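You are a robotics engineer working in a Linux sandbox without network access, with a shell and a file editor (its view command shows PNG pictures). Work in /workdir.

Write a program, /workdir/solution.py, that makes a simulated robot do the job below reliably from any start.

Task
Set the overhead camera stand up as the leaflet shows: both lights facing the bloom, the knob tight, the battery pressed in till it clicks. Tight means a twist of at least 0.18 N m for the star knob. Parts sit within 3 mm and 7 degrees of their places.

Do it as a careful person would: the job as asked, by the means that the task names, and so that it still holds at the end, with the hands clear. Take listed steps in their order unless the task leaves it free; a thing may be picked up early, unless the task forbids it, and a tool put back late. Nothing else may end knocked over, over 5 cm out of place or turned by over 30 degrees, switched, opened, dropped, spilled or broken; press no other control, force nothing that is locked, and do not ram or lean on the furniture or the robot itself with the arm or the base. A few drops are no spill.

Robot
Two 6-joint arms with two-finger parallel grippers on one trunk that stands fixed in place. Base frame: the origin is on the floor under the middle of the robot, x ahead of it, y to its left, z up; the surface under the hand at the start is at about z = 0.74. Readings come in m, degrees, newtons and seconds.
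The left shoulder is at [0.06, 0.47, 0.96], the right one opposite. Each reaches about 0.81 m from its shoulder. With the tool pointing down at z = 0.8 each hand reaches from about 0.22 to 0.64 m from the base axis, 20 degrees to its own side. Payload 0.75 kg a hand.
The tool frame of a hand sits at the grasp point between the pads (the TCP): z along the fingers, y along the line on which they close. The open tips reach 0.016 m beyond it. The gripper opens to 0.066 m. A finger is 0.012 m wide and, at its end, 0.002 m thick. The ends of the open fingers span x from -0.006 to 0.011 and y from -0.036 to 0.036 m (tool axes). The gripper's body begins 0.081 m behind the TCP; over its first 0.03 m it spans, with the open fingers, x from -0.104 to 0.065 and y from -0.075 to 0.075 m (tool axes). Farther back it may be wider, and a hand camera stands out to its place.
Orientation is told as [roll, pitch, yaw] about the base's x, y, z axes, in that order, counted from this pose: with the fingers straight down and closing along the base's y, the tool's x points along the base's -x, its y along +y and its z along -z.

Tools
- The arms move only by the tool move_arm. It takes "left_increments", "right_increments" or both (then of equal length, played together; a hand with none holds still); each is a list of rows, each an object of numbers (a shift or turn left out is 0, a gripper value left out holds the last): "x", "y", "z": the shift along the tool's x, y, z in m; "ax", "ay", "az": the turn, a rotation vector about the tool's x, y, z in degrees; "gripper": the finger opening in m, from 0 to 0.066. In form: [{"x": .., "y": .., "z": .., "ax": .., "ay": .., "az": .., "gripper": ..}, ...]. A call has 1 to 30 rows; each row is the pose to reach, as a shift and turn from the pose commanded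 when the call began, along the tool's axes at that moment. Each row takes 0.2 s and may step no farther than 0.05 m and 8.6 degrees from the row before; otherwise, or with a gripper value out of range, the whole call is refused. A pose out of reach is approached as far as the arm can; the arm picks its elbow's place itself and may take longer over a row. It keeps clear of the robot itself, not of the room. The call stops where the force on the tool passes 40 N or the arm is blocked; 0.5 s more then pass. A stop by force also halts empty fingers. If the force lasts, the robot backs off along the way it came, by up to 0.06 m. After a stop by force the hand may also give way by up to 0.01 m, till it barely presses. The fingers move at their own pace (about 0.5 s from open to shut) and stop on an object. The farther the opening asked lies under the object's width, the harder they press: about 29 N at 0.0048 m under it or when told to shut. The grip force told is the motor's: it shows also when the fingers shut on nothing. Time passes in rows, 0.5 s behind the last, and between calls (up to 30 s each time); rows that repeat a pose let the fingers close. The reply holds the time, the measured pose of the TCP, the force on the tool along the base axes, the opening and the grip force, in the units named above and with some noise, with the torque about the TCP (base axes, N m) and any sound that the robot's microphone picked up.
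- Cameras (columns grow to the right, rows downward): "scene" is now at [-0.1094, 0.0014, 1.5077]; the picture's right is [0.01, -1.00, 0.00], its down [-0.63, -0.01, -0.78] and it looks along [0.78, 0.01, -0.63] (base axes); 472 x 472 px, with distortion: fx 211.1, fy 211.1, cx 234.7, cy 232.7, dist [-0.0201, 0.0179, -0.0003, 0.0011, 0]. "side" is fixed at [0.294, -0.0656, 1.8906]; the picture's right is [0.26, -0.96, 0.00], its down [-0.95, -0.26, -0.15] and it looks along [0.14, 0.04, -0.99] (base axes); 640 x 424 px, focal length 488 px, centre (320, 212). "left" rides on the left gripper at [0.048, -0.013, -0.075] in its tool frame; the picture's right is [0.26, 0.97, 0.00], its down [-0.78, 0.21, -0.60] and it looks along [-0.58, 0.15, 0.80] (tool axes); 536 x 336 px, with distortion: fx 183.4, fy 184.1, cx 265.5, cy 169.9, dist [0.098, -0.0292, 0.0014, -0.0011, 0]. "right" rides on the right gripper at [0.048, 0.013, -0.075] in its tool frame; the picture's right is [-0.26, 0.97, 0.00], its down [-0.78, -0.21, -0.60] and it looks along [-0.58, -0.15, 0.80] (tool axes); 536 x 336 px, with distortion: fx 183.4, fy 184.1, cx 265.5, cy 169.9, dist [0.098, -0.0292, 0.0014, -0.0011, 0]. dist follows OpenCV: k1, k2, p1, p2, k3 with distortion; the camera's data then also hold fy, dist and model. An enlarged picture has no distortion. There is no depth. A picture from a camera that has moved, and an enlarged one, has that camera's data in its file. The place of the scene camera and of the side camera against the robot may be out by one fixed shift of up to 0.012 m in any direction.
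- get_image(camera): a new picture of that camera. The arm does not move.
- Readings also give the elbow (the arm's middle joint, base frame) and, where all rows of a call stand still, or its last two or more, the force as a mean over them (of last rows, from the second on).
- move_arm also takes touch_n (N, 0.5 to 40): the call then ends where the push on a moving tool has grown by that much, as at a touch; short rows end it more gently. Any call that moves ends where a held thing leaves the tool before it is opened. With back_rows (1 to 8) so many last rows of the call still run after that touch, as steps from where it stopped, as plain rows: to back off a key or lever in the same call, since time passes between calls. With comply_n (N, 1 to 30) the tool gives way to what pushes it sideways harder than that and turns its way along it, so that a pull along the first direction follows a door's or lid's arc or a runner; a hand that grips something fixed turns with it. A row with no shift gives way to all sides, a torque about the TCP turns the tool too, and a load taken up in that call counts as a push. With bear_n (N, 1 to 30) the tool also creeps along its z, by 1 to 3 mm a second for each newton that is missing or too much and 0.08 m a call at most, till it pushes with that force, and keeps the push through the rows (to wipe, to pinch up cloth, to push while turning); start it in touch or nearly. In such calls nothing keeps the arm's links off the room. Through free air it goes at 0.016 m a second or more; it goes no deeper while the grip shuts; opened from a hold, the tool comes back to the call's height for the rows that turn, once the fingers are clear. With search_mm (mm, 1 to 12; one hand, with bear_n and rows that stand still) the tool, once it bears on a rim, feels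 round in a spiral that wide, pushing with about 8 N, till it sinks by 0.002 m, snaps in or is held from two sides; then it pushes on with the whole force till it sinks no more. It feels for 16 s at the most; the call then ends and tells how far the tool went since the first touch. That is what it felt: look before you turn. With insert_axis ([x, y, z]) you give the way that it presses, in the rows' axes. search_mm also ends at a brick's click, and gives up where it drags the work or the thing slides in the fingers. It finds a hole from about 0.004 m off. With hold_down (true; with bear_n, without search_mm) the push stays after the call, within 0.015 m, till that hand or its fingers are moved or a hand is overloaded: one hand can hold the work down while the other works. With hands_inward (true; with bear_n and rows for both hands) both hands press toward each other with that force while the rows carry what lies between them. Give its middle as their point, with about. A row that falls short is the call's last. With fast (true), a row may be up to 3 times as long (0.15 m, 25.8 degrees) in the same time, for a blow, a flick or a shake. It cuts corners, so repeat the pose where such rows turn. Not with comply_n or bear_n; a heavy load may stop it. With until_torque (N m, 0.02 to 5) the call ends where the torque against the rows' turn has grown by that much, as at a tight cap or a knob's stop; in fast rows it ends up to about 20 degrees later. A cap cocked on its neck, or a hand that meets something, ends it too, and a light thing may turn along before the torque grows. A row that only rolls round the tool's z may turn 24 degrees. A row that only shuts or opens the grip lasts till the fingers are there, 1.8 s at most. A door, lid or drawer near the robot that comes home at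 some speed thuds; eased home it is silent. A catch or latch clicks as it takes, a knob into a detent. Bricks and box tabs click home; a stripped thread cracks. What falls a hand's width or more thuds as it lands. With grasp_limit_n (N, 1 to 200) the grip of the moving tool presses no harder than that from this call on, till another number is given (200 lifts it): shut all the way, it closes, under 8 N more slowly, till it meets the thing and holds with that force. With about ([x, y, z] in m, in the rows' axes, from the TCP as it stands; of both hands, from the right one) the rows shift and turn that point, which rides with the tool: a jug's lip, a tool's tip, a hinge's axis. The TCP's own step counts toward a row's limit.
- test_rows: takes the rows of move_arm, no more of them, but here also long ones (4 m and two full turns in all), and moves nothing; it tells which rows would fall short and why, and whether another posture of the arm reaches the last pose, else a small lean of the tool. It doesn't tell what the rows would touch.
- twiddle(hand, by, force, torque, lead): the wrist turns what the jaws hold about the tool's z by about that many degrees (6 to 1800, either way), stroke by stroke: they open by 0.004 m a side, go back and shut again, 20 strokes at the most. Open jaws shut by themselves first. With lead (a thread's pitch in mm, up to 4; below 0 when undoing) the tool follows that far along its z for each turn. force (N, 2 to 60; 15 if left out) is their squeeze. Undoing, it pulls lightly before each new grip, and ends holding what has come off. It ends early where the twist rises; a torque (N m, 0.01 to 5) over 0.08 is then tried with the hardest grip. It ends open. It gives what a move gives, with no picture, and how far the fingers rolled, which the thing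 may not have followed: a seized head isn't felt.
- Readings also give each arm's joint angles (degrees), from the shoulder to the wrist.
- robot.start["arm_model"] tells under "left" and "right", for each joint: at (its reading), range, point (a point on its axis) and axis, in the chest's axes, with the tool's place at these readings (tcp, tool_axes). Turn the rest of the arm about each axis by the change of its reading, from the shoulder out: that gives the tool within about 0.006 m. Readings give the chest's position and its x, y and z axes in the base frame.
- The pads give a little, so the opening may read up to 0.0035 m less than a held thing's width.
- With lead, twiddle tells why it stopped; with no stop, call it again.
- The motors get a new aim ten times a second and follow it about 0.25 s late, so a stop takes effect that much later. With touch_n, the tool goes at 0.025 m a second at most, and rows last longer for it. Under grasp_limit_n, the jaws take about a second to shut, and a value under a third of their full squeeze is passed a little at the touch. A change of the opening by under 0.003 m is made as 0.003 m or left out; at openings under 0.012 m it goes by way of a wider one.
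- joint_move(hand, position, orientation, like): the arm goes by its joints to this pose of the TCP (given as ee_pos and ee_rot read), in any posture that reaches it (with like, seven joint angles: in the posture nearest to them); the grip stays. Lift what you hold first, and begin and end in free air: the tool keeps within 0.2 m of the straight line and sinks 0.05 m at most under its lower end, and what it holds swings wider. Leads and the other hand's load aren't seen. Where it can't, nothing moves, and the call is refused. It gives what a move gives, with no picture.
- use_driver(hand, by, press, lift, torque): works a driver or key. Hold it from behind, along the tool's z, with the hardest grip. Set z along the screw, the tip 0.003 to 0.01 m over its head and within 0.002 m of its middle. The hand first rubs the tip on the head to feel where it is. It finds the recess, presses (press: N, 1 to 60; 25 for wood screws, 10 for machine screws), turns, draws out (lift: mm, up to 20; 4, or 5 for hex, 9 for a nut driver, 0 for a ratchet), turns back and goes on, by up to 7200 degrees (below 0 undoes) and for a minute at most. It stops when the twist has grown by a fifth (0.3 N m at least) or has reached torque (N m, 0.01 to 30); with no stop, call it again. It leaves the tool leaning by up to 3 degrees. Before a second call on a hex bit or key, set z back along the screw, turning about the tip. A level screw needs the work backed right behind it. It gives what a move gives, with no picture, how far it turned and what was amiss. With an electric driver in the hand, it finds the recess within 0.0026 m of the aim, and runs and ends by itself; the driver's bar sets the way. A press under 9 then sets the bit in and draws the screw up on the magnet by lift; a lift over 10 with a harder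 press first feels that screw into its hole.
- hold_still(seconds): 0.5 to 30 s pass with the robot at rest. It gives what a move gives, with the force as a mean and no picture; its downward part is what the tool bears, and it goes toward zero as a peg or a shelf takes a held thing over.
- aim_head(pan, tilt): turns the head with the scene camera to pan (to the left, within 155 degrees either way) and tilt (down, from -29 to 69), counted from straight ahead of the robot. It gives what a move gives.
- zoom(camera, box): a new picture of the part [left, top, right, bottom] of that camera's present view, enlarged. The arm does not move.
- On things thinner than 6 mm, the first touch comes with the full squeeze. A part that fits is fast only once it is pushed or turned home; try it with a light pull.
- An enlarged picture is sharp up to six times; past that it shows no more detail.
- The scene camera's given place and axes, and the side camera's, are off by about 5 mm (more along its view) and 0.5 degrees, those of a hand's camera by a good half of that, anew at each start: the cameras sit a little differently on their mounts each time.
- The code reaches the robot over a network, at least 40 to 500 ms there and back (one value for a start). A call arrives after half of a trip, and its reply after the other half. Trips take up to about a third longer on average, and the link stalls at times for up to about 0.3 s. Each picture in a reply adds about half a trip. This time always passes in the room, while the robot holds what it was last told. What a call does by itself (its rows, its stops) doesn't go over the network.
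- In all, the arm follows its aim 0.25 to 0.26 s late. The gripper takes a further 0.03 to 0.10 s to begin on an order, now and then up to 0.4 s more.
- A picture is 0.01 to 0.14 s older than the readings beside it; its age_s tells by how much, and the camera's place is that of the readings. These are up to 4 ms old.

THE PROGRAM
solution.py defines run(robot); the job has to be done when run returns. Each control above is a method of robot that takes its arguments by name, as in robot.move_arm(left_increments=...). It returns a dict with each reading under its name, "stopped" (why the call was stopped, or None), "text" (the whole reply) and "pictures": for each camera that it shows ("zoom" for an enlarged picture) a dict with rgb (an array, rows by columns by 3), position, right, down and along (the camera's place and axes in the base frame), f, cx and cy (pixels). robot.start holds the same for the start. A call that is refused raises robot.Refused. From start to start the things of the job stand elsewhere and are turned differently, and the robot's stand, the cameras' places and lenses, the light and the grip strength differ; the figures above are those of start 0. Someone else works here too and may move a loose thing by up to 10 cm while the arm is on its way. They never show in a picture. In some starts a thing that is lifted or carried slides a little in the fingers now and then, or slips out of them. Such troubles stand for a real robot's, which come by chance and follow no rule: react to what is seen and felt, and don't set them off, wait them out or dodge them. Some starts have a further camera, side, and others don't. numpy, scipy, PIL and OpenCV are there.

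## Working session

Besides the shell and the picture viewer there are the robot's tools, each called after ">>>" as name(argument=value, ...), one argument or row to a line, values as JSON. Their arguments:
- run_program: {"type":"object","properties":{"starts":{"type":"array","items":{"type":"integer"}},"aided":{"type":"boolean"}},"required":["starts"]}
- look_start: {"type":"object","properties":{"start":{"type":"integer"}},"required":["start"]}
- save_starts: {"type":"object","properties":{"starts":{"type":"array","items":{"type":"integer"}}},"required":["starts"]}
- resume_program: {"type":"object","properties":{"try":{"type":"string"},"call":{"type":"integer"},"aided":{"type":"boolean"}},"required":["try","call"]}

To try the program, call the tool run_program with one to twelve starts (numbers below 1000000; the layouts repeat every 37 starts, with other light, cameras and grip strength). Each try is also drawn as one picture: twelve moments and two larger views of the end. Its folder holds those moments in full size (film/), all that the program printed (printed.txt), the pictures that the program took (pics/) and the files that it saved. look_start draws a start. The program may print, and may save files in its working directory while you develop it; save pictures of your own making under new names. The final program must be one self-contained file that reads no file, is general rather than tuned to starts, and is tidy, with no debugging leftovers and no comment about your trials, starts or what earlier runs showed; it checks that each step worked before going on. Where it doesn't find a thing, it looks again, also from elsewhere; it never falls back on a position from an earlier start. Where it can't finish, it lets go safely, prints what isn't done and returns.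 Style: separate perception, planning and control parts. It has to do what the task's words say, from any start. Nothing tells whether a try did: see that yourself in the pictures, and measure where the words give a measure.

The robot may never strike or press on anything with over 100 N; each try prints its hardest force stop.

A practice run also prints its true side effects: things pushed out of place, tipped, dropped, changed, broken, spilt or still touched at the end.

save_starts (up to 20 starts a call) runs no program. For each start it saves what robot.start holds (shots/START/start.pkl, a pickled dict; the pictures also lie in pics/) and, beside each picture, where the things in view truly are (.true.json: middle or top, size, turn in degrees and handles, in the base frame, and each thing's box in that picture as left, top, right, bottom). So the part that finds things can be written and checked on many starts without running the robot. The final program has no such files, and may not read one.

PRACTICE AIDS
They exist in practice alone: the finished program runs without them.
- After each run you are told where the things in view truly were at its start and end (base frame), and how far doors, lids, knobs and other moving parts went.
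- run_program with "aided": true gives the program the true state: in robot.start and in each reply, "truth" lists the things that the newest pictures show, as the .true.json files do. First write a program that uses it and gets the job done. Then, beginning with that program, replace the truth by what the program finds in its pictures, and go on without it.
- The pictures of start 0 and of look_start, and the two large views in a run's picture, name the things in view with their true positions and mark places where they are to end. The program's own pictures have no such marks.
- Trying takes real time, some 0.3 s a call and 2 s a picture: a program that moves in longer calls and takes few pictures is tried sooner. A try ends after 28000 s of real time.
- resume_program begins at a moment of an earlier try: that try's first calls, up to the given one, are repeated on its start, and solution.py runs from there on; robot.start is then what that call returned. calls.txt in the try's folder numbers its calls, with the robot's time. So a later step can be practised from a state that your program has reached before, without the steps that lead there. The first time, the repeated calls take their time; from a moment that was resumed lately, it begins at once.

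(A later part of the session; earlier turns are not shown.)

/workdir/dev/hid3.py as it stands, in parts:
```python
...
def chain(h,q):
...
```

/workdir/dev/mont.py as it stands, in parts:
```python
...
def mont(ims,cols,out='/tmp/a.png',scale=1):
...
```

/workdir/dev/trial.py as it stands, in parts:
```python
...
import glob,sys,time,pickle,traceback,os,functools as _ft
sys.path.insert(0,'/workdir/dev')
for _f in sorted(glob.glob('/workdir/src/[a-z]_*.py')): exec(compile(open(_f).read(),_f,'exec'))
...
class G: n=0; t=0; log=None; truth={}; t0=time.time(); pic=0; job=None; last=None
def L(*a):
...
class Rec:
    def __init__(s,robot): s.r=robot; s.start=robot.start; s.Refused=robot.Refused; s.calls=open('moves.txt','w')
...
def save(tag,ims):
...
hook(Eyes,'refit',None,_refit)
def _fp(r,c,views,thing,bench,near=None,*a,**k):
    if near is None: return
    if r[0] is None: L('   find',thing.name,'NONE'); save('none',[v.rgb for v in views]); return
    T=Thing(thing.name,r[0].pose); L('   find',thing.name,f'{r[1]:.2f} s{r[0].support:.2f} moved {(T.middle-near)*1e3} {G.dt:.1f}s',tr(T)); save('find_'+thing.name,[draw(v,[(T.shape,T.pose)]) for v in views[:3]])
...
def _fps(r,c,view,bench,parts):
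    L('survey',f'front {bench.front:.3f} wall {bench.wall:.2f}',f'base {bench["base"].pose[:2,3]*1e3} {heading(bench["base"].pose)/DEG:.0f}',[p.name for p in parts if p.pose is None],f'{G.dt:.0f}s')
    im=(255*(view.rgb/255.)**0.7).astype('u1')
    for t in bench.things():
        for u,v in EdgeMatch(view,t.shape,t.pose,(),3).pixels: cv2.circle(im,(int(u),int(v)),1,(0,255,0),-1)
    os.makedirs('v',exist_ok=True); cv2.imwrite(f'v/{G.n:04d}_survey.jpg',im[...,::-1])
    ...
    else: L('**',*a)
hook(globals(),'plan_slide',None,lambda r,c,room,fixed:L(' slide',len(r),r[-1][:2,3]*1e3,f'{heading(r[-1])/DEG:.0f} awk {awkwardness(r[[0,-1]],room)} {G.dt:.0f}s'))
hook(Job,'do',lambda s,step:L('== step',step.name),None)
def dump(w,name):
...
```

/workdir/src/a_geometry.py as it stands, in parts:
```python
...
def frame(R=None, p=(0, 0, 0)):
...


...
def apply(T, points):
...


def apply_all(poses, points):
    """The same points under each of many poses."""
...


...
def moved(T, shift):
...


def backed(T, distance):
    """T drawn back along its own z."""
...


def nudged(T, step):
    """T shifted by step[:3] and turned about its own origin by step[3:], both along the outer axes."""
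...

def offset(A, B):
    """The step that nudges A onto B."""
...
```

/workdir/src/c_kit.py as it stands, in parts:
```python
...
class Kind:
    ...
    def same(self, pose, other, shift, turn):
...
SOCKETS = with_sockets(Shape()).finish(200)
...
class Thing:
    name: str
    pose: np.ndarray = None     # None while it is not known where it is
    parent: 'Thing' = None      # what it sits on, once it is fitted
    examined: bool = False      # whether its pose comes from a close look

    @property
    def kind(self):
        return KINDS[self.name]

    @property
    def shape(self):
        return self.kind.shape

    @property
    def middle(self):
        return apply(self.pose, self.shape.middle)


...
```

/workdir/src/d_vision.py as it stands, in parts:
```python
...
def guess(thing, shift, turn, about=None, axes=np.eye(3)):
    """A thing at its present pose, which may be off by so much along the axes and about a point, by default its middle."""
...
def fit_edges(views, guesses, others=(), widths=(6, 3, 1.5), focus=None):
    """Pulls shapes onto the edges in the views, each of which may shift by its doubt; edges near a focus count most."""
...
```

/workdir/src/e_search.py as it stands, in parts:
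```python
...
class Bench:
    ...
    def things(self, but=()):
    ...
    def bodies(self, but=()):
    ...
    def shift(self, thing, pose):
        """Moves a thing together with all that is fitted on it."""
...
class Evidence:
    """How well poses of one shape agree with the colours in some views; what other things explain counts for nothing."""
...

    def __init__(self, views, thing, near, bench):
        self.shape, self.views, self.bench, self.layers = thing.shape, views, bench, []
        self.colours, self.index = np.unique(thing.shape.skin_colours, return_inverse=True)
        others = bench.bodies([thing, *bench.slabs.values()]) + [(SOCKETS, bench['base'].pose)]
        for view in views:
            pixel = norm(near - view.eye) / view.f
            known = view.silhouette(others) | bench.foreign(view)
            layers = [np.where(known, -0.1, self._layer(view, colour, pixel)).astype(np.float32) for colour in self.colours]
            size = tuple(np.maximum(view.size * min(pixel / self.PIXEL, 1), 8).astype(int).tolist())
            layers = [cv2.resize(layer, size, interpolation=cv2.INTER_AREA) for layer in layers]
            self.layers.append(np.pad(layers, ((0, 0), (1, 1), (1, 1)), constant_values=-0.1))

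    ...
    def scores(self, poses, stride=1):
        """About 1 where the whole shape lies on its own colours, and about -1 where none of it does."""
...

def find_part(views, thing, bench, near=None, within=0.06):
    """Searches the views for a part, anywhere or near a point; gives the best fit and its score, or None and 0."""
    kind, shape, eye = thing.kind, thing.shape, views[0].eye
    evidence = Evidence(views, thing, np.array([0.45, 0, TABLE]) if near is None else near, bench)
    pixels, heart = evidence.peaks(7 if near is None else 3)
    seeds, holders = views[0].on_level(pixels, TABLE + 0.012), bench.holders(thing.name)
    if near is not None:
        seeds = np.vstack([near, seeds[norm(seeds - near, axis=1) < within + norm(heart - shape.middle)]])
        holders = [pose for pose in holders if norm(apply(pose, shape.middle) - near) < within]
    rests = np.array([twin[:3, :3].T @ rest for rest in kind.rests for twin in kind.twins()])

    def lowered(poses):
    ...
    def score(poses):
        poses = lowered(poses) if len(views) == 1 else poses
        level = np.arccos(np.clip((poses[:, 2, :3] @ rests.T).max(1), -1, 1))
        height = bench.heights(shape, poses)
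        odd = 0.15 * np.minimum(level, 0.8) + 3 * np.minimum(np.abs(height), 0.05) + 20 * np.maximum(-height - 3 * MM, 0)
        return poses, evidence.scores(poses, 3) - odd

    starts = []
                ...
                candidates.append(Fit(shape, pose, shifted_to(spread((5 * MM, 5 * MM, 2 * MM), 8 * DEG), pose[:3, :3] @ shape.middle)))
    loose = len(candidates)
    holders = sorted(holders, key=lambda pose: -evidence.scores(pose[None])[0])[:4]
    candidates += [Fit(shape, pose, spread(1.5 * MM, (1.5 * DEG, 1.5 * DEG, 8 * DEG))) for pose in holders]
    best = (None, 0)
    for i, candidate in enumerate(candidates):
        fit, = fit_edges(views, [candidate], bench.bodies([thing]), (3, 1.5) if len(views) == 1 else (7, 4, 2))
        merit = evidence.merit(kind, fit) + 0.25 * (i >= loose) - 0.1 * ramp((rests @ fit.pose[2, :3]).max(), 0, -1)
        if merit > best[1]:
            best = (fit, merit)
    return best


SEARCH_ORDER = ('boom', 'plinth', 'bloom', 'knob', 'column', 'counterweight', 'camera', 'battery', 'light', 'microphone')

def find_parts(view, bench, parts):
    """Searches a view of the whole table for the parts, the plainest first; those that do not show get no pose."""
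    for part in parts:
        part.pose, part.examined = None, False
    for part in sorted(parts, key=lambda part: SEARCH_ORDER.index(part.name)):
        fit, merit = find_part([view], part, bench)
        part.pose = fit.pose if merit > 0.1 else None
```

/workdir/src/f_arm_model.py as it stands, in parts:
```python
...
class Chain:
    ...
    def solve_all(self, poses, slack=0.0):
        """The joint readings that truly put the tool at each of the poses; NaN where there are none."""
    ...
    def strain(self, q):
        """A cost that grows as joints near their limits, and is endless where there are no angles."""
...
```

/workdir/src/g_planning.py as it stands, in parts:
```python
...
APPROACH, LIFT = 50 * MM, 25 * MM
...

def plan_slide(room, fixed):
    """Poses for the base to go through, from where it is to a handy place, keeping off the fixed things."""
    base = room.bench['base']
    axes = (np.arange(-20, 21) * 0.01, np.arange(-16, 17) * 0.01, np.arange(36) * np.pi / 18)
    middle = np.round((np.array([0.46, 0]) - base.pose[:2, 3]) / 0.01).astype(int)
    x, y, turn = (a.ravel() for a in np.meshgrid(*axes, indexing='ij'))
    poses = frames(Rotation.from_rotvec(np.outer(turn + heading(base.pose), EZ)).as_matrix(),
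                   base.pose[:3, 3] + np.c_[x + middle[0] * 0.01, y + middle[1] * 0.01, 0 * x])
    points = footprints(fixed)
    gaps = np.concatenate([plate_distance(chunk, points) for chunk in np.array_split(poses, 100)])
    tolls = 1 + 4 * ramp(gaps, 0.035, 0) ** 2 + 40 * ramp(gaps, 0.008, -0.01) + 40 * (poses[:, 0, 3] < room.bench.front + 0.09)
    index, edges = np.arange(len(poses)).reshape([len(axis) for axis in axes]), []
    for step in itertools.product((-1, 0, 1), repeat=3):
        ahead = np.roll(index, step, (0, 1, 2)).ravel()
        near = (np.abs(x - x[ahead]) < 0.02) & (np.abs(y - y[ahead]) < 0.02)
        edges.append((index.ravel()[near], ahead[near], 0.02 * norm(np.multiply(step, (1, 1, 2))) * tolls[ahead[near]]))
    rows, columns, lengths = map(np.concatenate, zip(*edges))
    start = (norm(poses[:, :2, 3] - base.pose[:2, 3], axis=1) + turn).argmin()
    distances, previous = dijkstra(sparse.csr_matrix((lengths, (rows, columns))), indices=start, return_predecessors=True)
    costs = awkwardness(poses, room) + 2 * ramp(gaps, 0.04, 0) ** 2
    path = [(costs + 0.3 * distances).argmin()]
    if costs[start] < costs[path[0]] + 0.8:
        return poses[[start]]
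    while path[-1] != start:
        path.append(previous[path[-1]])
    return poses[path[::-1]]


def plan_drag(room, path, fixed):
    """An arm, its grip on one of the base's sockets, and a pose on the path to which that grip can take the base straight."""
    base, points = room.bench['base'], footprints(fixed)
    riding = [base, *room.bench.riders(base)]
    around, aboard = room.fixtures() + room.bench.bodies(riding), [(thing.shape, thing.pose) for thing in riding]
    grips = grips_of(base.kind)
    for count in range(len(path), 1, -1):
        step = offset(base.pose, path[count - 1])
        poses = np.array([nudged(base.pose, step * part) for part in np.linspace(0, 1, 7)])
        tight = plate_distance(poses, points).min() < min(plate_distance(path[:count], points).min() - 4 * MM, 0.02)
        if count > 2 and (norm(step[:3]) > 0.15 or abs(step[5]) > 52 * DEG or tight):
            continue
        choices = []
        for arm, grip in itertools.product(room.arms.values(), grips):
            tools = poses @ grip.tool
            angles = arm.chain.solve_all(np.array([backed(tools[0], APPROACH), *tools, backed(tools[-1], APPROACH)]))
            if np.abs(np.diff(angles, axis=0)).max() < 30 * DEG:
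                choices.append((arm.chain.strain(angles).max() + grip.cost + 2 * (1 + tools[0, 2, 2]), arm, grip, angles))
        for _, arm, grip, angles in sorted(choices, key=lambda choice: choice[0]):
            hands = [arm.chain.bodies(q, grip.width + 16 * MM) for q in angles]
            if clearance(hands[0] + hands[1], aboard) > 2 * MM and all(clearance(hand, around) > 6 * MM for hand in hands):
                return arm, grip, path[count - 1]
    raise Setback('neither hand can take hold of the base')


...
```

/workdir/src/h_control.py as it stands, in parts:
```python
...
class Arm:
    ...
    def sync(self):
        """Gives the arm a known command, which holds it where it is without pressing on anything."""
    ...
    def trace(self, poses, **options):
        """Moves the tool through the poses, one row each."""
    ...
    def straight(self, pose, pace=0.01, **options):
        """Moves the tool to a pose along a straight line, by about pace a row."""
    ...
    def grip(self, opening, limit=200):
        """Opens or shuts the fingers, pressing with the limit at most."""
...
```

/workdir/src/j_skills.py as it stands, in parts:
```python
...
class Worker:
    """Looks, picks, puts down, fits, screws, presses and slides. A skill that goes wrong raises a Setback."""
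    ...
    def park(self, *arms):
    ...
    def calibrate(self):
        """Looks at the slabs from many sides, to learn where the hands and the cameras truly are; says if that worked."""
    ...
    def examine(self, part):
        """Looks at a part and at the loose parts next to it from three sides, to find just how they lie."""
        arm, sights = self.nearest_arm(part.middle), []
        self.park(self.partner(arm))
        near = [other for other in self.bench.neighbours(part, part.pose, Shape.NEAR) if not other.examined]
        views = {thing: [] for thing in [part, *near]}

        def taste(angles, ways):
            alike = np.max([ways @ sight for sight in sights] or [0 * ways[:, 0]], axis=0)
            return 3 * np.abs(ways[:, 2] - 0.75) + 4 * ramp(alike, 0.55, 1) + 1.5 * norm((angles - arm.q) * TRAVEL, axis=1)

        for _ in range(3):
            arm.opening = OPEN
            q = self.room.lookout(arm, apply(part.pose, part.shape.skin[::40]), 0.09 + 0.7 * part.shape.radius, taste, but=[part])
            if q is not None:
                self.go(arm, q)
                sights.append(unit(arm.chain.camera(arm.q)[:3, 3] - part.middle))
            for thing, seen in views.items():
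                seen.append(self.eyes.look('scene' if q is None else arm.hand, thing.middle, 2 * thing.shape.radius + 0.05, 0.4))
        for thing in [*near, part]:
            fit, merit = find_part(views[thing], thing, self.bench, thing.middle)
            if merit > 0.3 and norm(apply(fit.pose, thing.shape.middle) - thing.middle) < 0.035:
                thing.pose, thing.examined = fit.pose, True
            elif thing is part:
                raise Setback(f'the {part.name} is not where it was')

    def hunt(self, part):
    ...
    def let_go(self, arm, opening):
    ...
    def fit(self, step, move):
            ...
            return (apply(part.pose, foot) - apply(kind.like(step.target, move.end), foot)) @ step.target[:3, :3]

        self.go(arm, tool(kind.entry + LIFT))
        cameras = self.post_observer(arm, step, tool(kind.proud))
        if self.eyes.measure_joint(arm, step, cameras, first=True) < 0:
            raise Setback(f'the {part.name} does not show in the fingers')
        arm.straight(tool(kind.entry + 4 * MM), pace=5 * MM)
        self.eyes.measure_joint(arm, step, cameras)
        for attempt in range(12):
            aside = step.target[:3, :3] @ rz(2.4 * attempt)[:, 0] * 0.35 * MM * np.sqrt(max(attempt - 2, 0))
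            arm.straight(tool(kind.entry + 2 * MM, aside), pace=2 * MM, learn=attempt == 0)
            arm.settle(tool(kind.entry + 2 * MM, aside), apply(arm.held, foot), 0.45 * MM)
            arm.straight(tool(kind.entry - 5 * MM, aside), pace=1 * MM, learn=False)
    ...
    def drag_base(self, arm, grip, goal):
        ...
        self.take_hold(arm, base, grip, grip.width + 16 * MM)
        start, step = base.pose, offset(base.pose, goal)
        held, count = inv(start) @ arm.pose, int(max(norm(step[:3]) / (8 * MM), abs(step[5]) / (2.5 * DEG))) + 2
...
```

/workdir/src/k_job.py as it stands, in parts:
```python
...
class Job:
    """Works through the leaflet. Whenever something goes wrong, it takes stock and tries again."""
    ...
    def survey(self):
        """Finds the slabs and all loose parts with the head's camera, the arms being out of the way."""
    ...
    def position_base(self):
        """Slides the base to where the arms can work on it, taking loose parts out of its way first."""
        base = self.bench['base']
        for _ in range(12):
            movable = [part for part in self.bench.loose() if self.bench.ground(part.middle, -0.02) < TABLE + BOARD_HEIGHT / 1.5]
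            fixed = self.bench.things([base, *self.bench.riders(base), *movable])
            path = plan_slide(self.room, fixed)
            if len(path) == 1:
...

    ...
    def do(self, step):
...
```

```bash
cd /workdir; grep -E "^(10[2-7]|12[9]|13[0-4]|18[1-5]|20[6-9]|21[0-2]) " runs/019_start9/moves.txt; sed -n 103,105p runs/019_start9/calls.txt | cut -c1-400; ls runs/019_start22/v; python3 - <<'E'
import glob,cv2,sys
sys.path.insert(0,'dev')
from mont import mont
mont([cv2.resize(cv2.imread('runs/019_start22/v/0118_survey.jpg')[...,::-1],None,fx=0.69,fy=0.69),cv2.imread('runs/019_start22/v/0124_none.jpg')[...,::-1]],1)
E
```

```text
102 231.7 move_arm left 3 {} [0.4026, 0.0047, 0.773] [-6.1, 7.8, 2.4] [-0.24, -0.41, 0.01] 0.0344 32.9
103 236.8 move_arm left 22 {} [0.4368, 0.0267, 0.7724] [-0.8, 0.0, -0.9] [-0.04, 0.04, -0.84] 0.0405 33.4
104 237.8 move_arm left 2 {} [0.4378, 0.0285, 0.7726] [3.4, -1.5, -0.4] [-0.18, 0.43, -0.3] 0.0398 33.4
105 239.2 move_arm left 3 {} [0.4377, 0.0284, 0.7726] [2.3, -2.5, -1.1] [0.08, 0.17, 0.0] 0.0566 0.0
106 241.6 move_arm left 9 {} [0.4335, 0.0328, 0.8155] [8.2, -10.2, -3.1] [-0.16, -0.14, -0.03] 0.0566 0.0
107 247.1 move_arm left 24 {} [0.2494, 0.5338, 1.1517] [4.5, 0.5, 4.4] [0.09, -0.18, 0.0] 0.0566 0.1
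129 276.7 move_arm left 3 {} [0.437, 0.0281, 0.7739] [8.5, -8.9, -0.1] [0.23, 0.27, -0.08] 0.0344 32.4
130 281.7 move_arm left 22 {} [0.4431, 0.0517, 0.7747] [7.4, -4.7, -0.2] [-0.8, 0.41, -1.08] 0.0412 32.9
131 282.7 move_arm left 2 {} [0.4432, 0.0515, 0.7747] [2.1, -1.6, 0.7] [-0.49, 0.23, -0.42] 0.0407 33.0
132 284.1 move_arm left 3 {} [0.443, 0.0519, 0.7749] [-4.2, 5.6, -0.2] [-0.11, -0.17, -0.05] 0.0567 0.1
133 286.5 move_arm left 9 {} [0.4376, 0.0535, 0.8189] [8.7, -8.7, -3.1] [-0.18, -0.17, -0.03] 0.0567 0.0
134 291.7 move_arm left 23 {} [0.2506, 0.533, 1.15] [6.1, 1.0, 4.4] [0.08, -0.21, 0.05] 0.0567 0.1
181 363.5 move_arm left 3 {} [0.4395, 0.0938, 0.7736] [-4.6, 6.2, 4.6] [-0.12, -0.57, -0.03] 0.0344 33.1
182 368.5 move_arm left 22 {} [0.4292, 0.1191, 0.7741] [11.3, -6.9, -5.1] [0.62, -0.26, -0.87] 0.0412 32.8
183 369.5 move_arm left 2 {} [0.4289, 0.1192, 0.7743] [-2.9, 3.7, -3.6] [-0.15, -0.2, -0.53] 0.04 32.7
184 370.9 move_arm left 3 {} [0.429, 0.119, 0.7745] [-1.9, 1.8, -0.8] [-0.01, 0.01, 0.02] 0.0571 0.0
185 373.3 move_arm left 9 {} [0.4301, 0.1187, 0.819] [-1.0, 0.7, -5.6] [-0.1, -0.19, -0.02] 0.0571 0.1
206 405.5 move_arm left 6 {} [0.4273, 0.1157, 0.7734] [1.3, -1.1, 2.8] [0.11, 0.18, 0.06] 0.051 0.1
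207 406.5 move_arm left 2 {} [0.4294, 0.1172, 0.7732] [1.8, -0.8, 1.9] [0.16, 0.16, 0.0] 0.051 0.1
208 407.5 move_arm left 2 {} [0.4287, 0.116, 0.7721] [6.7, -7.2, -4.0] [0.07, 0.12, 0.04] 0.051 0.1
209 408.5 move_arm left 2 {} [0.4284, 0.1154, 0.775] [0.1, -0.6, -5.0] [-0.06, -0.06, -0.04] 0.051 0.1
210 409.9 move_arm left 3 {} [0.4285, 0.1157, 0.7759] [5.0, -3.9, -1.4] [0.29, 0.28, 0.15] 0.0344 32.9
211 415.3 move_arm left 23 {} [0.4066, 0.0885, 0.7767] [0.5, 2.2, 0.3] [-0.07, -0.05, -0.03] 0.0 25.3
212 416.1 joint_move left 0 {} [0.4065, 0.0888, 0.7768] [-0.8, 0.5, -0.3] [0.11, 0.05, -0.02] 0.0 24.6
103 236.8 s move_arm
104 237.8 s move_arm
105 239.2 s move_arm
0016_survey.jpg
0094_survey.jpg
0096_base.jpg
0098_base.jpg
0118_survey.jpg
0124_none.jpg
```

View /tmp/a.png

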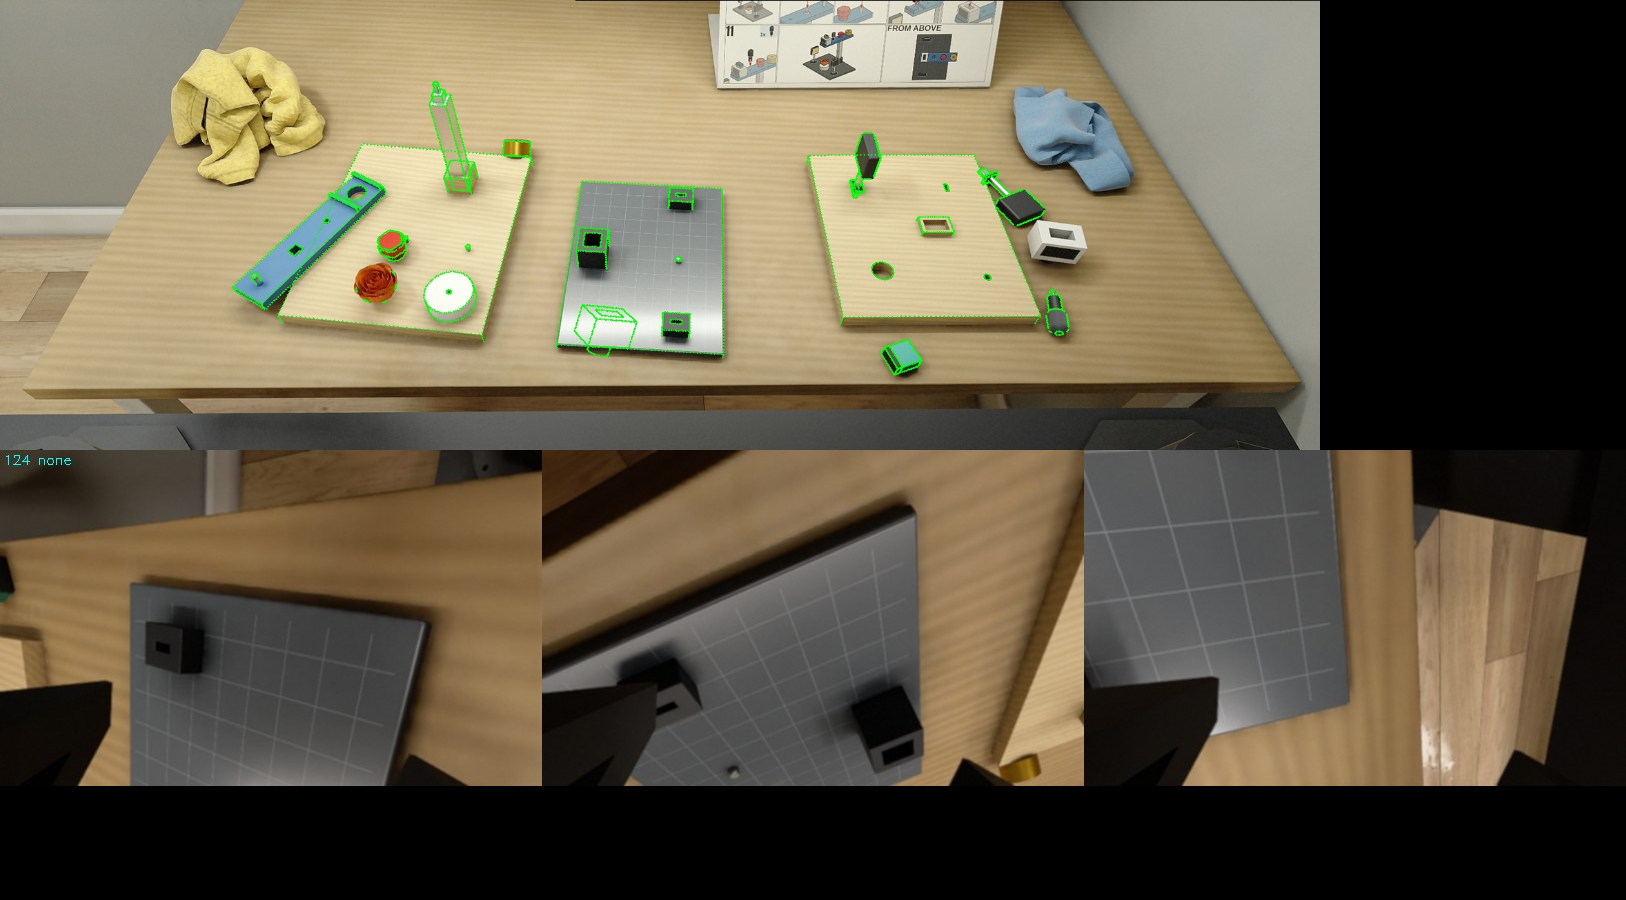

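```bash
cd /workdir; cat > dev/ed.py <<'E'
def sub(path,old,new,end=None):
    path='/workdir/'+path; s=open(path).read()
    assert s.count(old)==1,(path,s.count(old),old)
    i=s.index(old); j=i+len(old) if end is None else (len(s) if end=='' else s.index(end,i))
    open(path,'w').write(s[:i]+new+s[j:])
E
python3 - <<'E'
import sys; sys.path.insert(0,'/workdir/dev')
from ed import sub
sub('src/c_kit.py',"    examined: bool = False      # whether its pose comes from a close look\n","    examined: bool = False      # whether its pose comes from a close look\n    mirages: tuple = ()         # places where it seemed to be but was not\n")
sub('src/e_search.py','''    def __init__(self, views, thing, near, bench):''','''    def __init__(self, views, thing, near, bench, off_base=False):''')
sub('src/e_search.py','''+ [(SOCKETS, bench['base'].pose)]''','''+ [(bench['base'].shape if off_base else SOCKETS, bench['base'].pose)]''')
sub('src/e_search.py','''def find_part(views, thing, bench, near=None, within=0.06):''','''def find_part(views, thing, bench, near=None, within=0.06, off_base=False):''')
sub('src/e_search.py','''if near is None else near, bench)''','''if near is None else near, bench, off_base)''')
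sub('src/e_search.py','''        return poses, evidence.scores(poses, 3) - odd
''','''        return poses, evidence.scores(poses, 3) - odd - disbelief(poses)

    def disbelief(poses):
        middles = apply_all(poses, shape.middle[None])[:, 0]
        return sum((0.4 * (norm(middles - mirage, axis=1) < 0.04) for mirage in thing.mirages if near is None), 0 * middles[:, 0])
''')
sub('src/e_search.py','''        if merit > best[1]:
            best = (fit, merit)''','''        merit -= disbelief(fit.pose[None])[0]
        if merit > best[1]:
            best = (fit, merit)''')
sub('src/e_search.py','''def find_parts(view, bench, parts):''','''def still_there(view, part, bench):
    """Whether a view of the whole table shows a part at the pose that is noted for it."""
    fit, = fit_edges([view], [guess(part, 2 * MM, 2 * DEG)], bench.bodies([part]), (3, 1.5))
    merit = Evidence([view], part, part.middle, bench).merit(part.kind, fit)
    return merit > 0.45 and part.kind.same(fit.pose, part.pose, 4 * MM, 6 * DEG)


def find_parts(view, bench, parts):
    """Searches a view of the whole table for the parts, the plainest first; those that do not show get no pose."""
    parts = [part for part in parts if part.pose is None or not still_there(view, part, bench)]
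    for part in parts:
        part.pose, part.examined = None, False
    for off_base, part in itertools.product((True, False), sorted(parts, key=lambda part: SEARCH_ORDER.index(part.name))):
        if part.pose is None:
            fit, merit = find_part([view], part, bench, off_base=off_base)
            part.pose = fit.pose if merit > 0.1 else None
''','')
sub('src/j_skills.py','''            elif thing is part:
''','''            elif thing is part:
                part.mirages, part.pose = (*part.mirages, part.middle), None
''')
sub('src/g_planning.py','''def plan_slide(room, fixed):
    """Poses for the base to go through, from where it is to a handy place, keeping off the fixed things."""''','''def plan_slide(room, fixed, slack):
    """Poses for the base to go through to a handy place, keeping off the fixed things, if that gains more than the slack."""''')
sub('src/g_planning.py',"costs[path[0]] + 0.8","costs[path[0]] + slack")
sub('src/g_planning.py','''def plan_drag(room, path, fixed):''','''def drag_path(start, goal, grip, count):
    """The tool's poses as it drags the base, and how far it turns ahead of it because the torque prises the fingers apart."""
    step, gyration, tools, leads = offset(start, goal), 0.135, [start @ grip.tool], []
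    for i in range(count):
        pose = nudged(start, step * i / (count - 1))
        socket = apply(pose @ grip.tool, FINGERTIP)
        moment = gyration ** 2 * step[5] - np.cross(socket - pose[:3, 3], step[:3])[2]
        leads.append(21 * DEG * moment / gyration / norm([step[0], step[1], gyration * step[5]]))
        tools.append(frame(rz(leads[-1]), socket) @ moved(pose @ grip.tool, -socket))
    return np.array(tools), np.abs(leads).max()


def plan_drag(room, path, fixed):''')
sub('src/g_planning.py','''            tools = poses @ grip.tool
            angles = arm.chain.solve_all(np.array([backed(tools[0], APPROACH), *tools, backed(tools[-1], APPROACH)]))
            if np.abs(np.diff(angles, axis=0)).max() < 30 * DEG:
                choices.append((arm.chain.strain(angles).max() + grip.cost + 2 * (1 + tools[0, 2, 2]), arm, grip, angles))
''','''            tools, lead = drag_path(base.pose, poses[-1], grip, 7)
            angles = arm.chain.solve_all(np.array([backed(tools[0], APPROACH), *tools, backed(tools[-1], APPROACH)]))
            if np.abs(np.diff(angles, axis=0)).max() < 40 * DEG:
                slip = np.abs(np.cross(EZ, tools[4, :3, 1]) @ (tools[-1, :3, 3] - tools[0, :3, 3])) * (5 + 30 * lead)
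                choices.append((arm.chain.strain(angles).max() + grip.cost + 2 * (1 + tools[0, 2, 2]) + slip, arm, grip, angles))
''')
sub('src/j_skills.py','''        start, step = base.pose, offset(base.pose, goal)''','''        tools = drag_path(base.pose, goal, grip, 20)[0]
        held = arm.straight(tools[1], learn=False, touch_n=40) and arm.trace(tools[2:], learn=False, touch_n=40)
        self.bench.shift(base, goal)
        self.let_go(arm, grip.width + 26 * MM if held or arm.gap > 5 * MM else 0)
''','')
sub('src/k_job.py','''        for _ in range(12):
            movable''','''        for attempt in range(12):
            movable''')
sub('src/k_job.py',"plan_slide(self.room, fixed)","plan_slide(self.room, fixed, 0.8 + 0.3 * attempt)")
sub('dev/trial.py',"lambda r,c,room,fixed:L(' slide'","lambda r,c,room,fixed,*a:L(' slide'")
sub('dev/trial.py',"def _fp(r,c,views,thing,bench,near=None,*a,**k):\n    if near is None: return","def _fp(r,c,views,thing,bench,near=None,*a,**k):\n    if near is None: G.searched=getattr(G,'searched',[])+[f'{thing.name[:4]}{r[1]:.1f}']; return")
sub('dev/trial.py',"[p.name for p in parts if p.pose is None],f'{G.dt:.0f}s')","[p.name for p in parts if p.pose is None],*getattr(G,'searched',[]),f'{G.dt:.0f}s'); G.searched=[]")
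E
cat > solution.py <<'E'
import sys; sys.path.insert(0,'/workdir/dev')
from trial import *
def run(robot):
    robot=Rec(robot)
    try: go(robot)
    except Exception: L(traceback.format_exc(limit=-3))
def go(robot):
    w=Worker(robot); j=Job(w)
    for a in w.arms.values(): a.sync()
    j.survey(); w.calibrate(); j.survey(); dump(w,'cal')
    j.position_base(); dump(w,'base')
    for i,s in enumerate(w.bench.steps):
        j.do(s); dump(w,f's{i}')
    w.park()
E
python3 -c "
import sys; sys.path.insert(0,'dev')
import trial"
```

```text
(no output)
```

>>> run_program(
  starts=[9,22],
  aided=true,
)

```text
start 9: the program ran to its end; ended at 556 s after 309 calls; force stops 0; side effects: none; picture: runs/020_start9/film.png
truly, at the start (base frame, m): camera stand base middle [0.409, 0.078, 0.762], turned 176.0 degrees; turntable plinth middle [0.311, 0.321, 0.768], turned -88.0 degrees; sample bloom middle [0.307, 0.406, 0.769], turned -88.0 degrees; mini panel light middle [0.505, -0.169, 0.791], turned -88.0 degrees; mini panel light middle [0.44, -0.415, 0.748], turned 143.0 degrees; square column middle [0.489, 0.363, 0.845], turned -88.0 degrees; boom arm middle [0.402, 0.48, 0.772], turned -88.0 degrees; counterweight middle [0.441, 0.295, 0.768], turned -40.0 degrees; cube camera middle [0.334, -0.414, 0.763], turned 174.0 degrees; microphone middle [0.389, -0.124, 0.769], turned -89.0 degrees; star knob middle [0.409, 0.541, 0.753], turned 109.0 degrees; camera battery middle [0.494, -0.333, 0.765], turned 39.0 degrees; stand parts board middle [0.407, 0.4, 0.764], turned -88.0 degrees; camera gear board middle [0.437, -0.232, 0.753], turned -88.0 degrees
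truly, at the end (base frame, m): camera stand base middle [0.355, 0.039, 0.762], turned -34.0 degrees; turntable plinth middle [0.332, 0.006, 0.76], turned -40.0 degrees; sample bloom middle [0.307, 0.406, 0.769], turned -88.0 degrees; mini panel light middle [0.505, -0.169, 0.791], turned -88.0 degrees; mini panel light middle [0.44, -0.415, 0.748], turned 143.0 degrees; square column middle [0.489, 0.363, 0.845], turned -88.0 degrees; boom arm middle [0.402, 0.48, 0.772], turned -88.0 degrees; counterweight middle [0.441, 0.295, 0.768], turned -40.0 degrees; cube camera middle [0.334, -0.414, 0.763], turned 174.0 degrees; microphone middle [0.402, -0.522, 0.75], turned -92.0 degrees; star knob middle [0.409, 0.541, 0.753], turned 109.0 degrees; camera battery middle [0.494, -0.333, 0.765], turned 39.0 degrees; stand parts board middle [0.407, 0.4, 0.764], turned -88.0 degrees; yellow t-shirt middle [0.618, 0.668, 0.775], its own corners (two of the hem, then the upper outer ends) [[0.678, 0.693, 0.741], [0.628, 0.646, 0.741], [0.514, 0.68, 0.742], [0.594, 0.708, 0.741]], the middle of its top edge [0.603, 0.689, 0.817], 17% lying open

start 22: the program ran to its end; ended at 331 s after 164 calls; force stops 0; side effects: none; picture: runs/020_start22/film.png
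truly, at the start (base frame, m): camera stand base middle [0.505, -0.02, 0.762], turned 3.0 degrees; turntable plinth middle [0.349, 0.22, 0.768], turned -96.0 degrees; sample bloom middle [0.358, 0.304, 0.769], turned -96.0 degrees; mini panel light middle [0.525, -0.29, 0.791], turned -90.0 degrees; mini panel light middle [0.523, -0.493, 0.748], turned -156.0 degrees; square column middle [0.532, 0.234, 0.845], turned -96.0 degrees; boom arm middle [0.439, 0.404, 0.772], turned 60.0 degrees; counterweight middle [0.599, 0.169, 0.759], turned -48.0 degrees; cube camera middle [0.424, -0.514, 0.763], turned -100.0 degrees; microphone middle [0.336, -0.49, 0.75], turned -102.0 degrees; star knob middle [0.418, 0.299, 0.771], turned 101.0 degrees; camera battery middle [0.279, -0.295, 0.747], turned 19.0 degrees; camera gear board middle [0.455, -0.35, 0.753], turned -90.0 degrees; stand parts board middle [0.457, 0.283, 0.764], turned -96.0 degrees
truly, at the end (base frame, m): camera stand base middle [0.386, -0.002, 0.762], turned -21.0 degrees; turntable plinth middle [0.349, 0.22, 0.768], turned -97.0 degrees; sample bloom middle [0.358, 0.304, 0.769], turned -97.0 degrees; mini panel light middle [0.525, -0.29, 0.791], turned -90.0 degrees; mini panel light middle [0.523, -0.493, 0.748], turned -156.0 degrees; square column middle [0.532, 0.234, 0.845], turned -97.0 degrees; boom arm middle [0.44, 0.408, 0.772], turned 60.0 degrees; counterweight middle [0.599, 0.169, 0.759], turned -48.0 degrees; cube camera middle [0.424, -0.514, 0.763], turned -100.0 degrees; microphone middle [0.336, -0.49, 0.75], turned -102.0 degrees; star knob middle [0.418, 0.299, 0.771], turned 101.0 degrees; camera battery middle [0.279, -0.295, 0.747], turned 19.0 degrees; stand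 parts board middle [0.457, 0.283, 0.764], turned -97.0 degrees
```

```bash
cd /workdir; cut -c1-250 runs/020_start9/log.txt | tail -n +6 | grep -v "refit watch.*base" | head -90; cut -c1-250 runs/020_start22/log.txt | tail -n +6 | grep -v "refit watch.*base"| head -40
```

```text
  95  117s survey front 0.226 wall -0.64 base [413.6  76. ] 176 [] boom1.5 plin1.9 bloo1.2 knob1.1 colu0.7 coun1.6 came1.3 batt1.4 ligh1.5 ligh1.0 micr0.7 11s
  95  117s == saved cal
  95  120s  slide 20 [363.6  26. ] -24 awk [179.8   0.6] 3s
  95  121s  drag left w35 tilt 8 [-20.   0.   0.   0.   0.  50.]
 101  128s   hold base gap 34.4/35 [ 0.1  0.6 -1.6  0.2  0.2  0. ]
 103  132s   ! stopped in row 20 (left hand): the held thing left the tool; the commanded pose is now the measured one
 123  144s survey front 0.226 wall -0.64 base [380.2  99.3] -152 [] 1s
 123  147s  slide 17 [360.2  29.3] -22 awk [168.2   1. ] 3s
 123  148s  drag left w35 tilt 0 [-10. -20.   0.   0.   0.  50.]
 129  153s   hold base gap 34.4/35 [ 0.2 -0.2  0.2  0.1 -0.1  0. ]
 131  156s   ! stopped in row 18 (left hand): the held thing left the tool; the commanded pose is now the measured one
 151  168s survey front 0.226 wall -0.64 base [356.4 102.4] -132 [] 1s
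 151  171s  slide 14 [366.4  32.4] -32 awk [136.9   0.6] 3s
 157  179s    find microphone 0.83 s0.77 moved [ 3.2 -0.8 -5.1] 0.9s [err [ 3.7 -3.  -0.1] tilt 91/91]
 157  180s  plan microphone  right cost 3.2 last True w21 tip [ 0. -6. 42.] tilts 1>0 open 35,35 to [ 375.  -525.   750.5] st 193 chk 5 0.2s
 159  182s    refit watch 1.06 | microphone s0.77 n148 d[ 0.5 -0.3 -2.1  0.  -1.2 -0.1] [err [ 4.2 -3.3 -2.2] tilt 90/91]
 161  183s    refit watch 1.20 | microphone s0.75 n150 d[ 0.1  0.1 -0.1 -0.  -0.2  0.2] [err [ 4.3 -3.2 -2.3] tilt 90/91]
 163  184s   hold microphone gap 19.3/21 [-0.8  1.4 -0.7 -0.2 -0.  -0.1]
 166  186s    refit measure_load 1.05 | microphone s0.63 n239 d[ 0.1  0.6  0.7 -0.7 -2.   0.3] [err [ 3.7 -4.4 -1.9] tilt 88/91]
 166  187s  plan microphone held right cost 3.5 last True w19 tip [-0.6 -7.1 41.7] tilts 1>2 open 0,33 to [ 375.  -525.   750.5] st 193 chk 21 0.4s
 169  190s    refit measure_load 1.09 | microphone s0.67 n247 d[-2.1  0.2  1.8 -0.1  2.8 -0.1] [err [ 2.6 -4.1 -1.3] tilt 94/93]
 174  193s  drag left w35 tilt 0 [ 10. -20.   0.   0.   0.  50.]
 182  199s   hold base gap 34.4/35 [ 0.5  0.4 -2.1  0.1 -0.1  0. ]
 203  213s survey front 0.226 wall -0.64 base [354.7  90. ] -92 [] 1s
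 203  217s  slide 10 [364.7  30. ] -32 awk [76.8  0.4] 3s
 203  217s  drag left w35 tilt 0 [ 10. -20.   0.   0.   0.  50.]
 209  222s   hold base gap 34.4/35 [ 0.5  0.4 -0.2  0.2  0.1  0.1]
 230  237s survey front 0.226 wall -0.64 base [344.8  70.8] -58 [] 1s
 230  241s  slide 7 [364.8  30.8] -28 awk [22.2  0.6] 3s
 230  241s  drag left w35 tilt 0 [ 20. -40.   0.   0.   0.  30.]
 236  246s   hold base gap 34.4/35 [ 0.3  0.3 -0.4 -0.1 -0.1 -0.5]
 257  260s survey front 0.226 wall -0.64 base [357.   36.1] -34 [] 1s
 257  264s  slide 1 [357.   36.1] -34 awk [1.6 1.6] 3s
 257  264s == saved base
 257  264s == step plinth
 264  272s    find plinth 1.47 s0.96 moved [ 0.1 -0.4  0.6] 0.7s [err [ 0.8 -2.8  0.9] tilt 0/0]
 264  273s  plan plinth  left cost 3.1 last True w56 tip [0.  1.6 5.2] tilts 15>15 open 66,66 to [334.7   2.9 750. ] st 2 chk 2 0.0s
 266  274s    refit watch 1.76 | plinth s0.99 n82 d[-0.1 -0.7 -0.2 -0.1 -0.  -0. ] [err [ 0.7 -3.5  0.8] tilt 0/0]
 268  275s    refit watch 1.79 | plinth s0.99 n82 d[-0.1 -0.2  0.1 -0.1  0.1 -0. ] [err [ 0.6 -3.7  0.9] tilt 0/0]
 270  277s   hold plinth gap 54.7/56 [ 0.4  0.6 -0.2  0.1 -0.1 -0.1]
 273  279s    refit measure_load 1.74 | plinth s0.96 n163 d[-1.2 -0.7 -0.1  0.3 -0.3 -0.3] [err [ 0.8 -3.1  0.4] tilt 0/0]
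 273  279s  plan plinth held left cost 3.2 last True w55 tip [1.3 1.  5.3] tilts 15>15 open 0,66 to [334.7   2.9 750. ] st 2 chk 14 0.1s
 280  286s    refit measure_joint 1.16 | plinth s0.90 n470 d[ 0.   0.  -0.3 -0.  -0.4  0. ] | base s0.82 n911 d[ 2.  -0.6  0.9 -0.  -0.1  0.1] [err [ 4.5 -3.5  1.9] tilt 0/0]
 280  286s   joint plinth [-2. -1. 31.] [-0.1 -0.3  0. ] entry 6 gap 54.7
 284  288s    refit measure_joint 1.38 | plinth s0.91 n298 d[-0.  -0.  -0.   0.1  0.   0. ] | base s0.80 n422 d[ 0.2  0.1  0.6 -0.   0.  -0.1] [err [ 3.6 -4.2  1.4] tilt 0/0]
 284  288s   joint plinth [1.2 1.3 9. ] [ 0.1 -0.1  0. ] entry 6 gap 54.7
 290  292s    refit measure_joint 1.43 | plinth s0.93 n293 d[-0.  -0.   0.2 -0.1  0.1 -0. ] | base s0.80 n401 d[ 0.1 -0.1  0.  -0.   0.  -0.1] [err [ 3.9 -3.6  1.4] tilt 0/1]
 290  292s   joint plinth [-1.  -0.5  1.9] [-0.1  0.4 -0. ] entry 6 gap 54.7
 297  295s    refit measure_joint 1.66 | plinth s0.97 n349 d[ 0.6  0.1 -0.5  0.7 -1.   0. ] | base s0.81 n617 d[ 0.2  0.1 -0.1 -0.   0.  -0. ] [err [ 4.8 -3.6  1.5] tilt 0/0]
 297  295s   joint plinth [-0.3 -0.1  0.1] [ 0.3 -0.3  0. ] entry 6 gap 65.8
 297  295s == saved s0
 297  295s == step bloom
 307  305s    find boom 1.16 s0.92 moved [-1.6 -1.9  0.8] 1.8s [err [-0.3 -3.1  0.3] tilt 0/0]
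 307  306s    find bloom 1.08 s0.81 moved [-0.6 -1.2  0.5] 0.8s [err [ 0.1 -3.5  0.7] tilt 1/0]
 307  306s  plan bloom  left cost 3.3 last True w44 tip [ 0.   2.3 29.5] tilts 22>22 open 58,58 to [336.8   2.4 758.5] st 2 chk 6 0.1s
 309  309s    refit watch -0.10 | bloom s0.00 n0 d[0. 0. 0. 0. 0. 0.] [err [ 0.1 -3.5  0.7] tilt 1/0]
 309  309s Traceback (most recent call last):
  File "/workdir/src/j_skills.py", line 127, in pick
    self.take_hold(arm, part, move.grip, move.opening)
    ~~~~~~~~~~~~~~^^^^^^^^^^^^^^^^^^^^^^^^^^^^^^^^^^^^
  File "/workdir/dev/trial.py", line 50, in g
    c=before(*a,**k) if before else None; t=time.time(); r=f(*a,**k); G.dt=time.time()-t
                                                           ~^^^^^^^^
  File "/workdir/src/j_skills.py", line 111, in take_hold
    raise Setback(f'the {thing.name} is not where it was')
trial.Setback: the bloom is not where it was

  94  106s survey front 0.250 wall -0.74 base [504.  -19.7] 3 [] came1.4 ligh1.1 micr1.4 4s
  94  106s == saved cal
  94  109s  slide 13 [384.   -9.7] -17 awk [94.5  0.9] 3s
  94  110s  drag left w35 tilt 30 [-120.   10.    0.    0.    0.  -20.]
 102  118s   hold base gap 34.3/35 [ 0.  -0.1  0.5  0.   0.2 -0.2]
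 121  132s survey front 0.250 wall -0.74 base [395.9  -3.4] -17 [] 1s
 121  136s  slide 3 [375.9 -13.4] -17 awk [2.3 0.9] 3s
 121  136s  drag left w35 tilt 0 [-20. -10.   0.   0.   0.   0.]
 128  141s   hold base gap 34.3/35 [-0.5 -0.6 -1.3 -0.   0.1 -0. ]
 147  154s survey front 0.250 wall -0.74 base [383.9  -1.8] -21 [] 1s
 147  157s  slide 1 [383.9  -1.8] -21 awk [0.8 0.8] 3s
 147  157s == saved base
 147  157s == step plinth
 154  165s    find plinth 1.50 s0.93 moved [-3.6 -2.9  1. ] 0.9s [err [-1.3  0.1  0.9] tilt 0/0]
 154  165s  plan plinth  left cost 3.1 last True w56 tip [0.  1.6 5.2] tilts 15>15 open 66,66 to [369.9 -39.3 750. ] st 2 chk 2 0.0s
 157  168s    refit watch 1.35 | plinth s0.96 n128 d[ 0.1 -0.3  0.1 -0.  -0.1  0. ] [err [-1.3 -0.2  1. ] tilt 0/0]
 159  169s    refit watch 1.31 | plinth s0.94 n127 d[-0.  -0.1  0.3  0.   0.1 -0. ] [err [-1.3 -0.3  1.3] tilt 0/0]
 164  172s Traceback (most recent call last):
  File "/workdir/src/j_skills.py", line 127, in pick
    self.take_hold(arm, part, move.grip, move.opening)
    ~~~~~~~~~~~~~~^^^^^^^^^^^^^^^^^^^^^^^^^^^^^^^^^^^^
  File "/workdir/dev/trial.py", line 50, in g
    c=before(*a,**k) if before else None; t=time.time(); r=f(*a,**k); G.dt=time.time()-t
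                                                           ~^^^^^^^^
  File "/workdir/src/j_skills.py", line 117, in take_hold
    raise Setback(f'the fingers did not close on the {thing.name} as they should')
trial.Setback: the fingers did not close on the plinth as they should
```

```bash
cd /workdir; cat > dev/show.py <<'E'
import sys,glob,cv2,numpy as np
sys.path.insert(0,'/workdir/dev')
from PIL import Image
ims=[]
for a in sys.argv[1:]:
    run,ns=a.split(':')
    for n in ns.split(','):
        for f in sorted(glob.glob(f'/workdir/runs/{run.split("/")[0].zfill(3)}_start{run.split("/")[1]}/v/{int(n):04d}_*')):
            im=cv2.imread(f)[...,::-1]
            if im.shape[1]>1610: im=cv2.resize(im,(1608,im.shape[0]*1608//im.shape[1]),interpolation=cv2.INTER_AREA)
            ims.append(im)
rows=[]; 
for im in ims:
    if rows and rows[-1].shape[0]==im.shape[0] and rows[-1].shape[1]+im.shape[1]<=1610: rows[-1]=np.hstack([rows[-1],im])
    else: rows.append(im)
W=max(r.shape[1] for r in rows)
Image.fromarray(np.vstack([np.pad(r,((0,2),(0,W-r.shape[1]),(0,0))) for r in rows])).save('/tmp/a.png')
E
python3 dev/show.py 20/9:309,264,280 20/22:157,159; grep -E "^(15[4-9]|16[0-4]) " runs/020_start22/moves.txt;  grep -E "^(10[1-7]|28[4-9]|29[0-7]) " runs/020_start9/moves.txt
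```

```text
155 319.8 move_arm left 30 {} [0.3544, 0.208, 0.8293] [6.4, -6.4, -4.0] [0.09, 0.1, 0.07] 0.066 0.0
156 321.4 move_arm left 5 {} [0.3396, 0.2141, 0.8284] [5.5, -5.9, -2.5] [0.12, 0.09, 0.06] 0.066 0.0
158 323.1 move_arm left 5 {} [0.3467, 0.2168, 0.7981] [-0.5, -2.2, 3.4] [0.16, 0.12, 0.06] 0.066 0.1
160 325.1 move_arm left 6 {} [0.352, 0.2178, 0.7802] [-4.6, 4.9, 3.1] [0.15, 0.1, 0.07] 0.066 0.0
161 326.5 move_arm left 3 {} [0.3528, 0.2168, 0.78] [-5.1, 3.7, 1.3] [-0.14, -0.09, -0.08] 0.0509 32.9
162 327.5 move_arm left 2 {} [0.3528, 0.2169, 0.7799] [1.4, -1.9, -0.2] [0.17, 0.09, 0.08] 0.0509 33.3
163 328.9 move_arm left 3 {} [0.3528, 0.2169, 0.78] [1.2, -0.5, -1.4] [-0.05, -0.02, 0.0] 0.066 0.0
164 331.3 move_arm left 9 {} [0.3416, 0.2151, 0.8226] [5.4, -5.2, -4.7] [-0.12, -0.1, -0.05] 0.066 0.1
101 230.2 move_arm left 3 {} [0.4028, 0.0059, 0.7716] [3.4, -0.6, 5.8] [0.13, 0.49, -0.08] 0.0344 33.1
102 233.3 move_arm left 9 {'touch_n': 40} [0.4044, 0.007, 0.772] [11.3, -10.6, -3.2] [0.27, 0.53, -1.06] 0.0384 32.7
103 240.1 move_arm left 20 {'touch_n': 40} [0.443, 0.0263, 0.7816] [-4.3, 5.9, 0.4] [-0.09, -0.1, -0.03] 0.0 25.5
104 240.9 joint_move left 0 {} [0.4429, 0.0263, 0.7817] [-4.1, 4.1, -1.8] [-0.13, -0.16, -0.02] 0.0 25.3
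105 241.9 move_arm left 2 {} [0.4429, 0.0263, 0.7819] [-2.3, 3.0, -1.2] [-0.2, -0.17, -0.03] 0.0 26.0
106 243.1 move_arm left 3 {} [0.443, 0.0263, 0.7821] [-2.4, 3.6, -0.6] [-0.13, -0.11, -0.04] 0.0 25.4
107 245.5 move_arm left 9 {} [0.4366, 0.0307, 0.8243] [7.8, -10.0, -2.3] [-0.13, -0.16, -0.03] 0.0 25.4
285 515.9 move_arm left 3 {} [0.3383, 0.0058, 0.773] [5.4, -7.3, -4.5] [-0.1, -0.09, 0.0] 0.0547 32.3
286 516.9 move_arm left 2 {} [0.3374, 0.0053, 0.7734] [5.9, -7.3, -4.7] [-0.05, -0.09, 0.0] 0.0547 33.1
287 519.1 move_arm left 8 {} [0.3366, 0.0056, 0.7676] [-3.0, 1.9, 1.8] [0.15, 0.14, -0.03] 0.0547 32.7
291 520.9 move_arm left 3 {} [0.3368, 0.0057, 0.7658] [0.6, -0.8, 5.9] [0.27, 0.1, -0.05] 0.0547 32.7
292 521.9 move_arm left 2 {} [0.3367, 0.0054, 0.766] [-0.2, -2.0, -1.7] [-0.12, -0.19, 0.01] 0.0547 33.0
293 523.3 move_arm left 3 {} [0.3365, 0.0059, 0.7665] [-5.4, 6.4, -1.7] [-0.17, -0.13, 0.03] 0.0658 0.0
294 525.7 move_arm left 9 {} [0.3493, 0.0091, 0.8101] [-0.8, 0.4, -4.8] [-0.21, -0.11, 0.01] 0.0658 0.0
```

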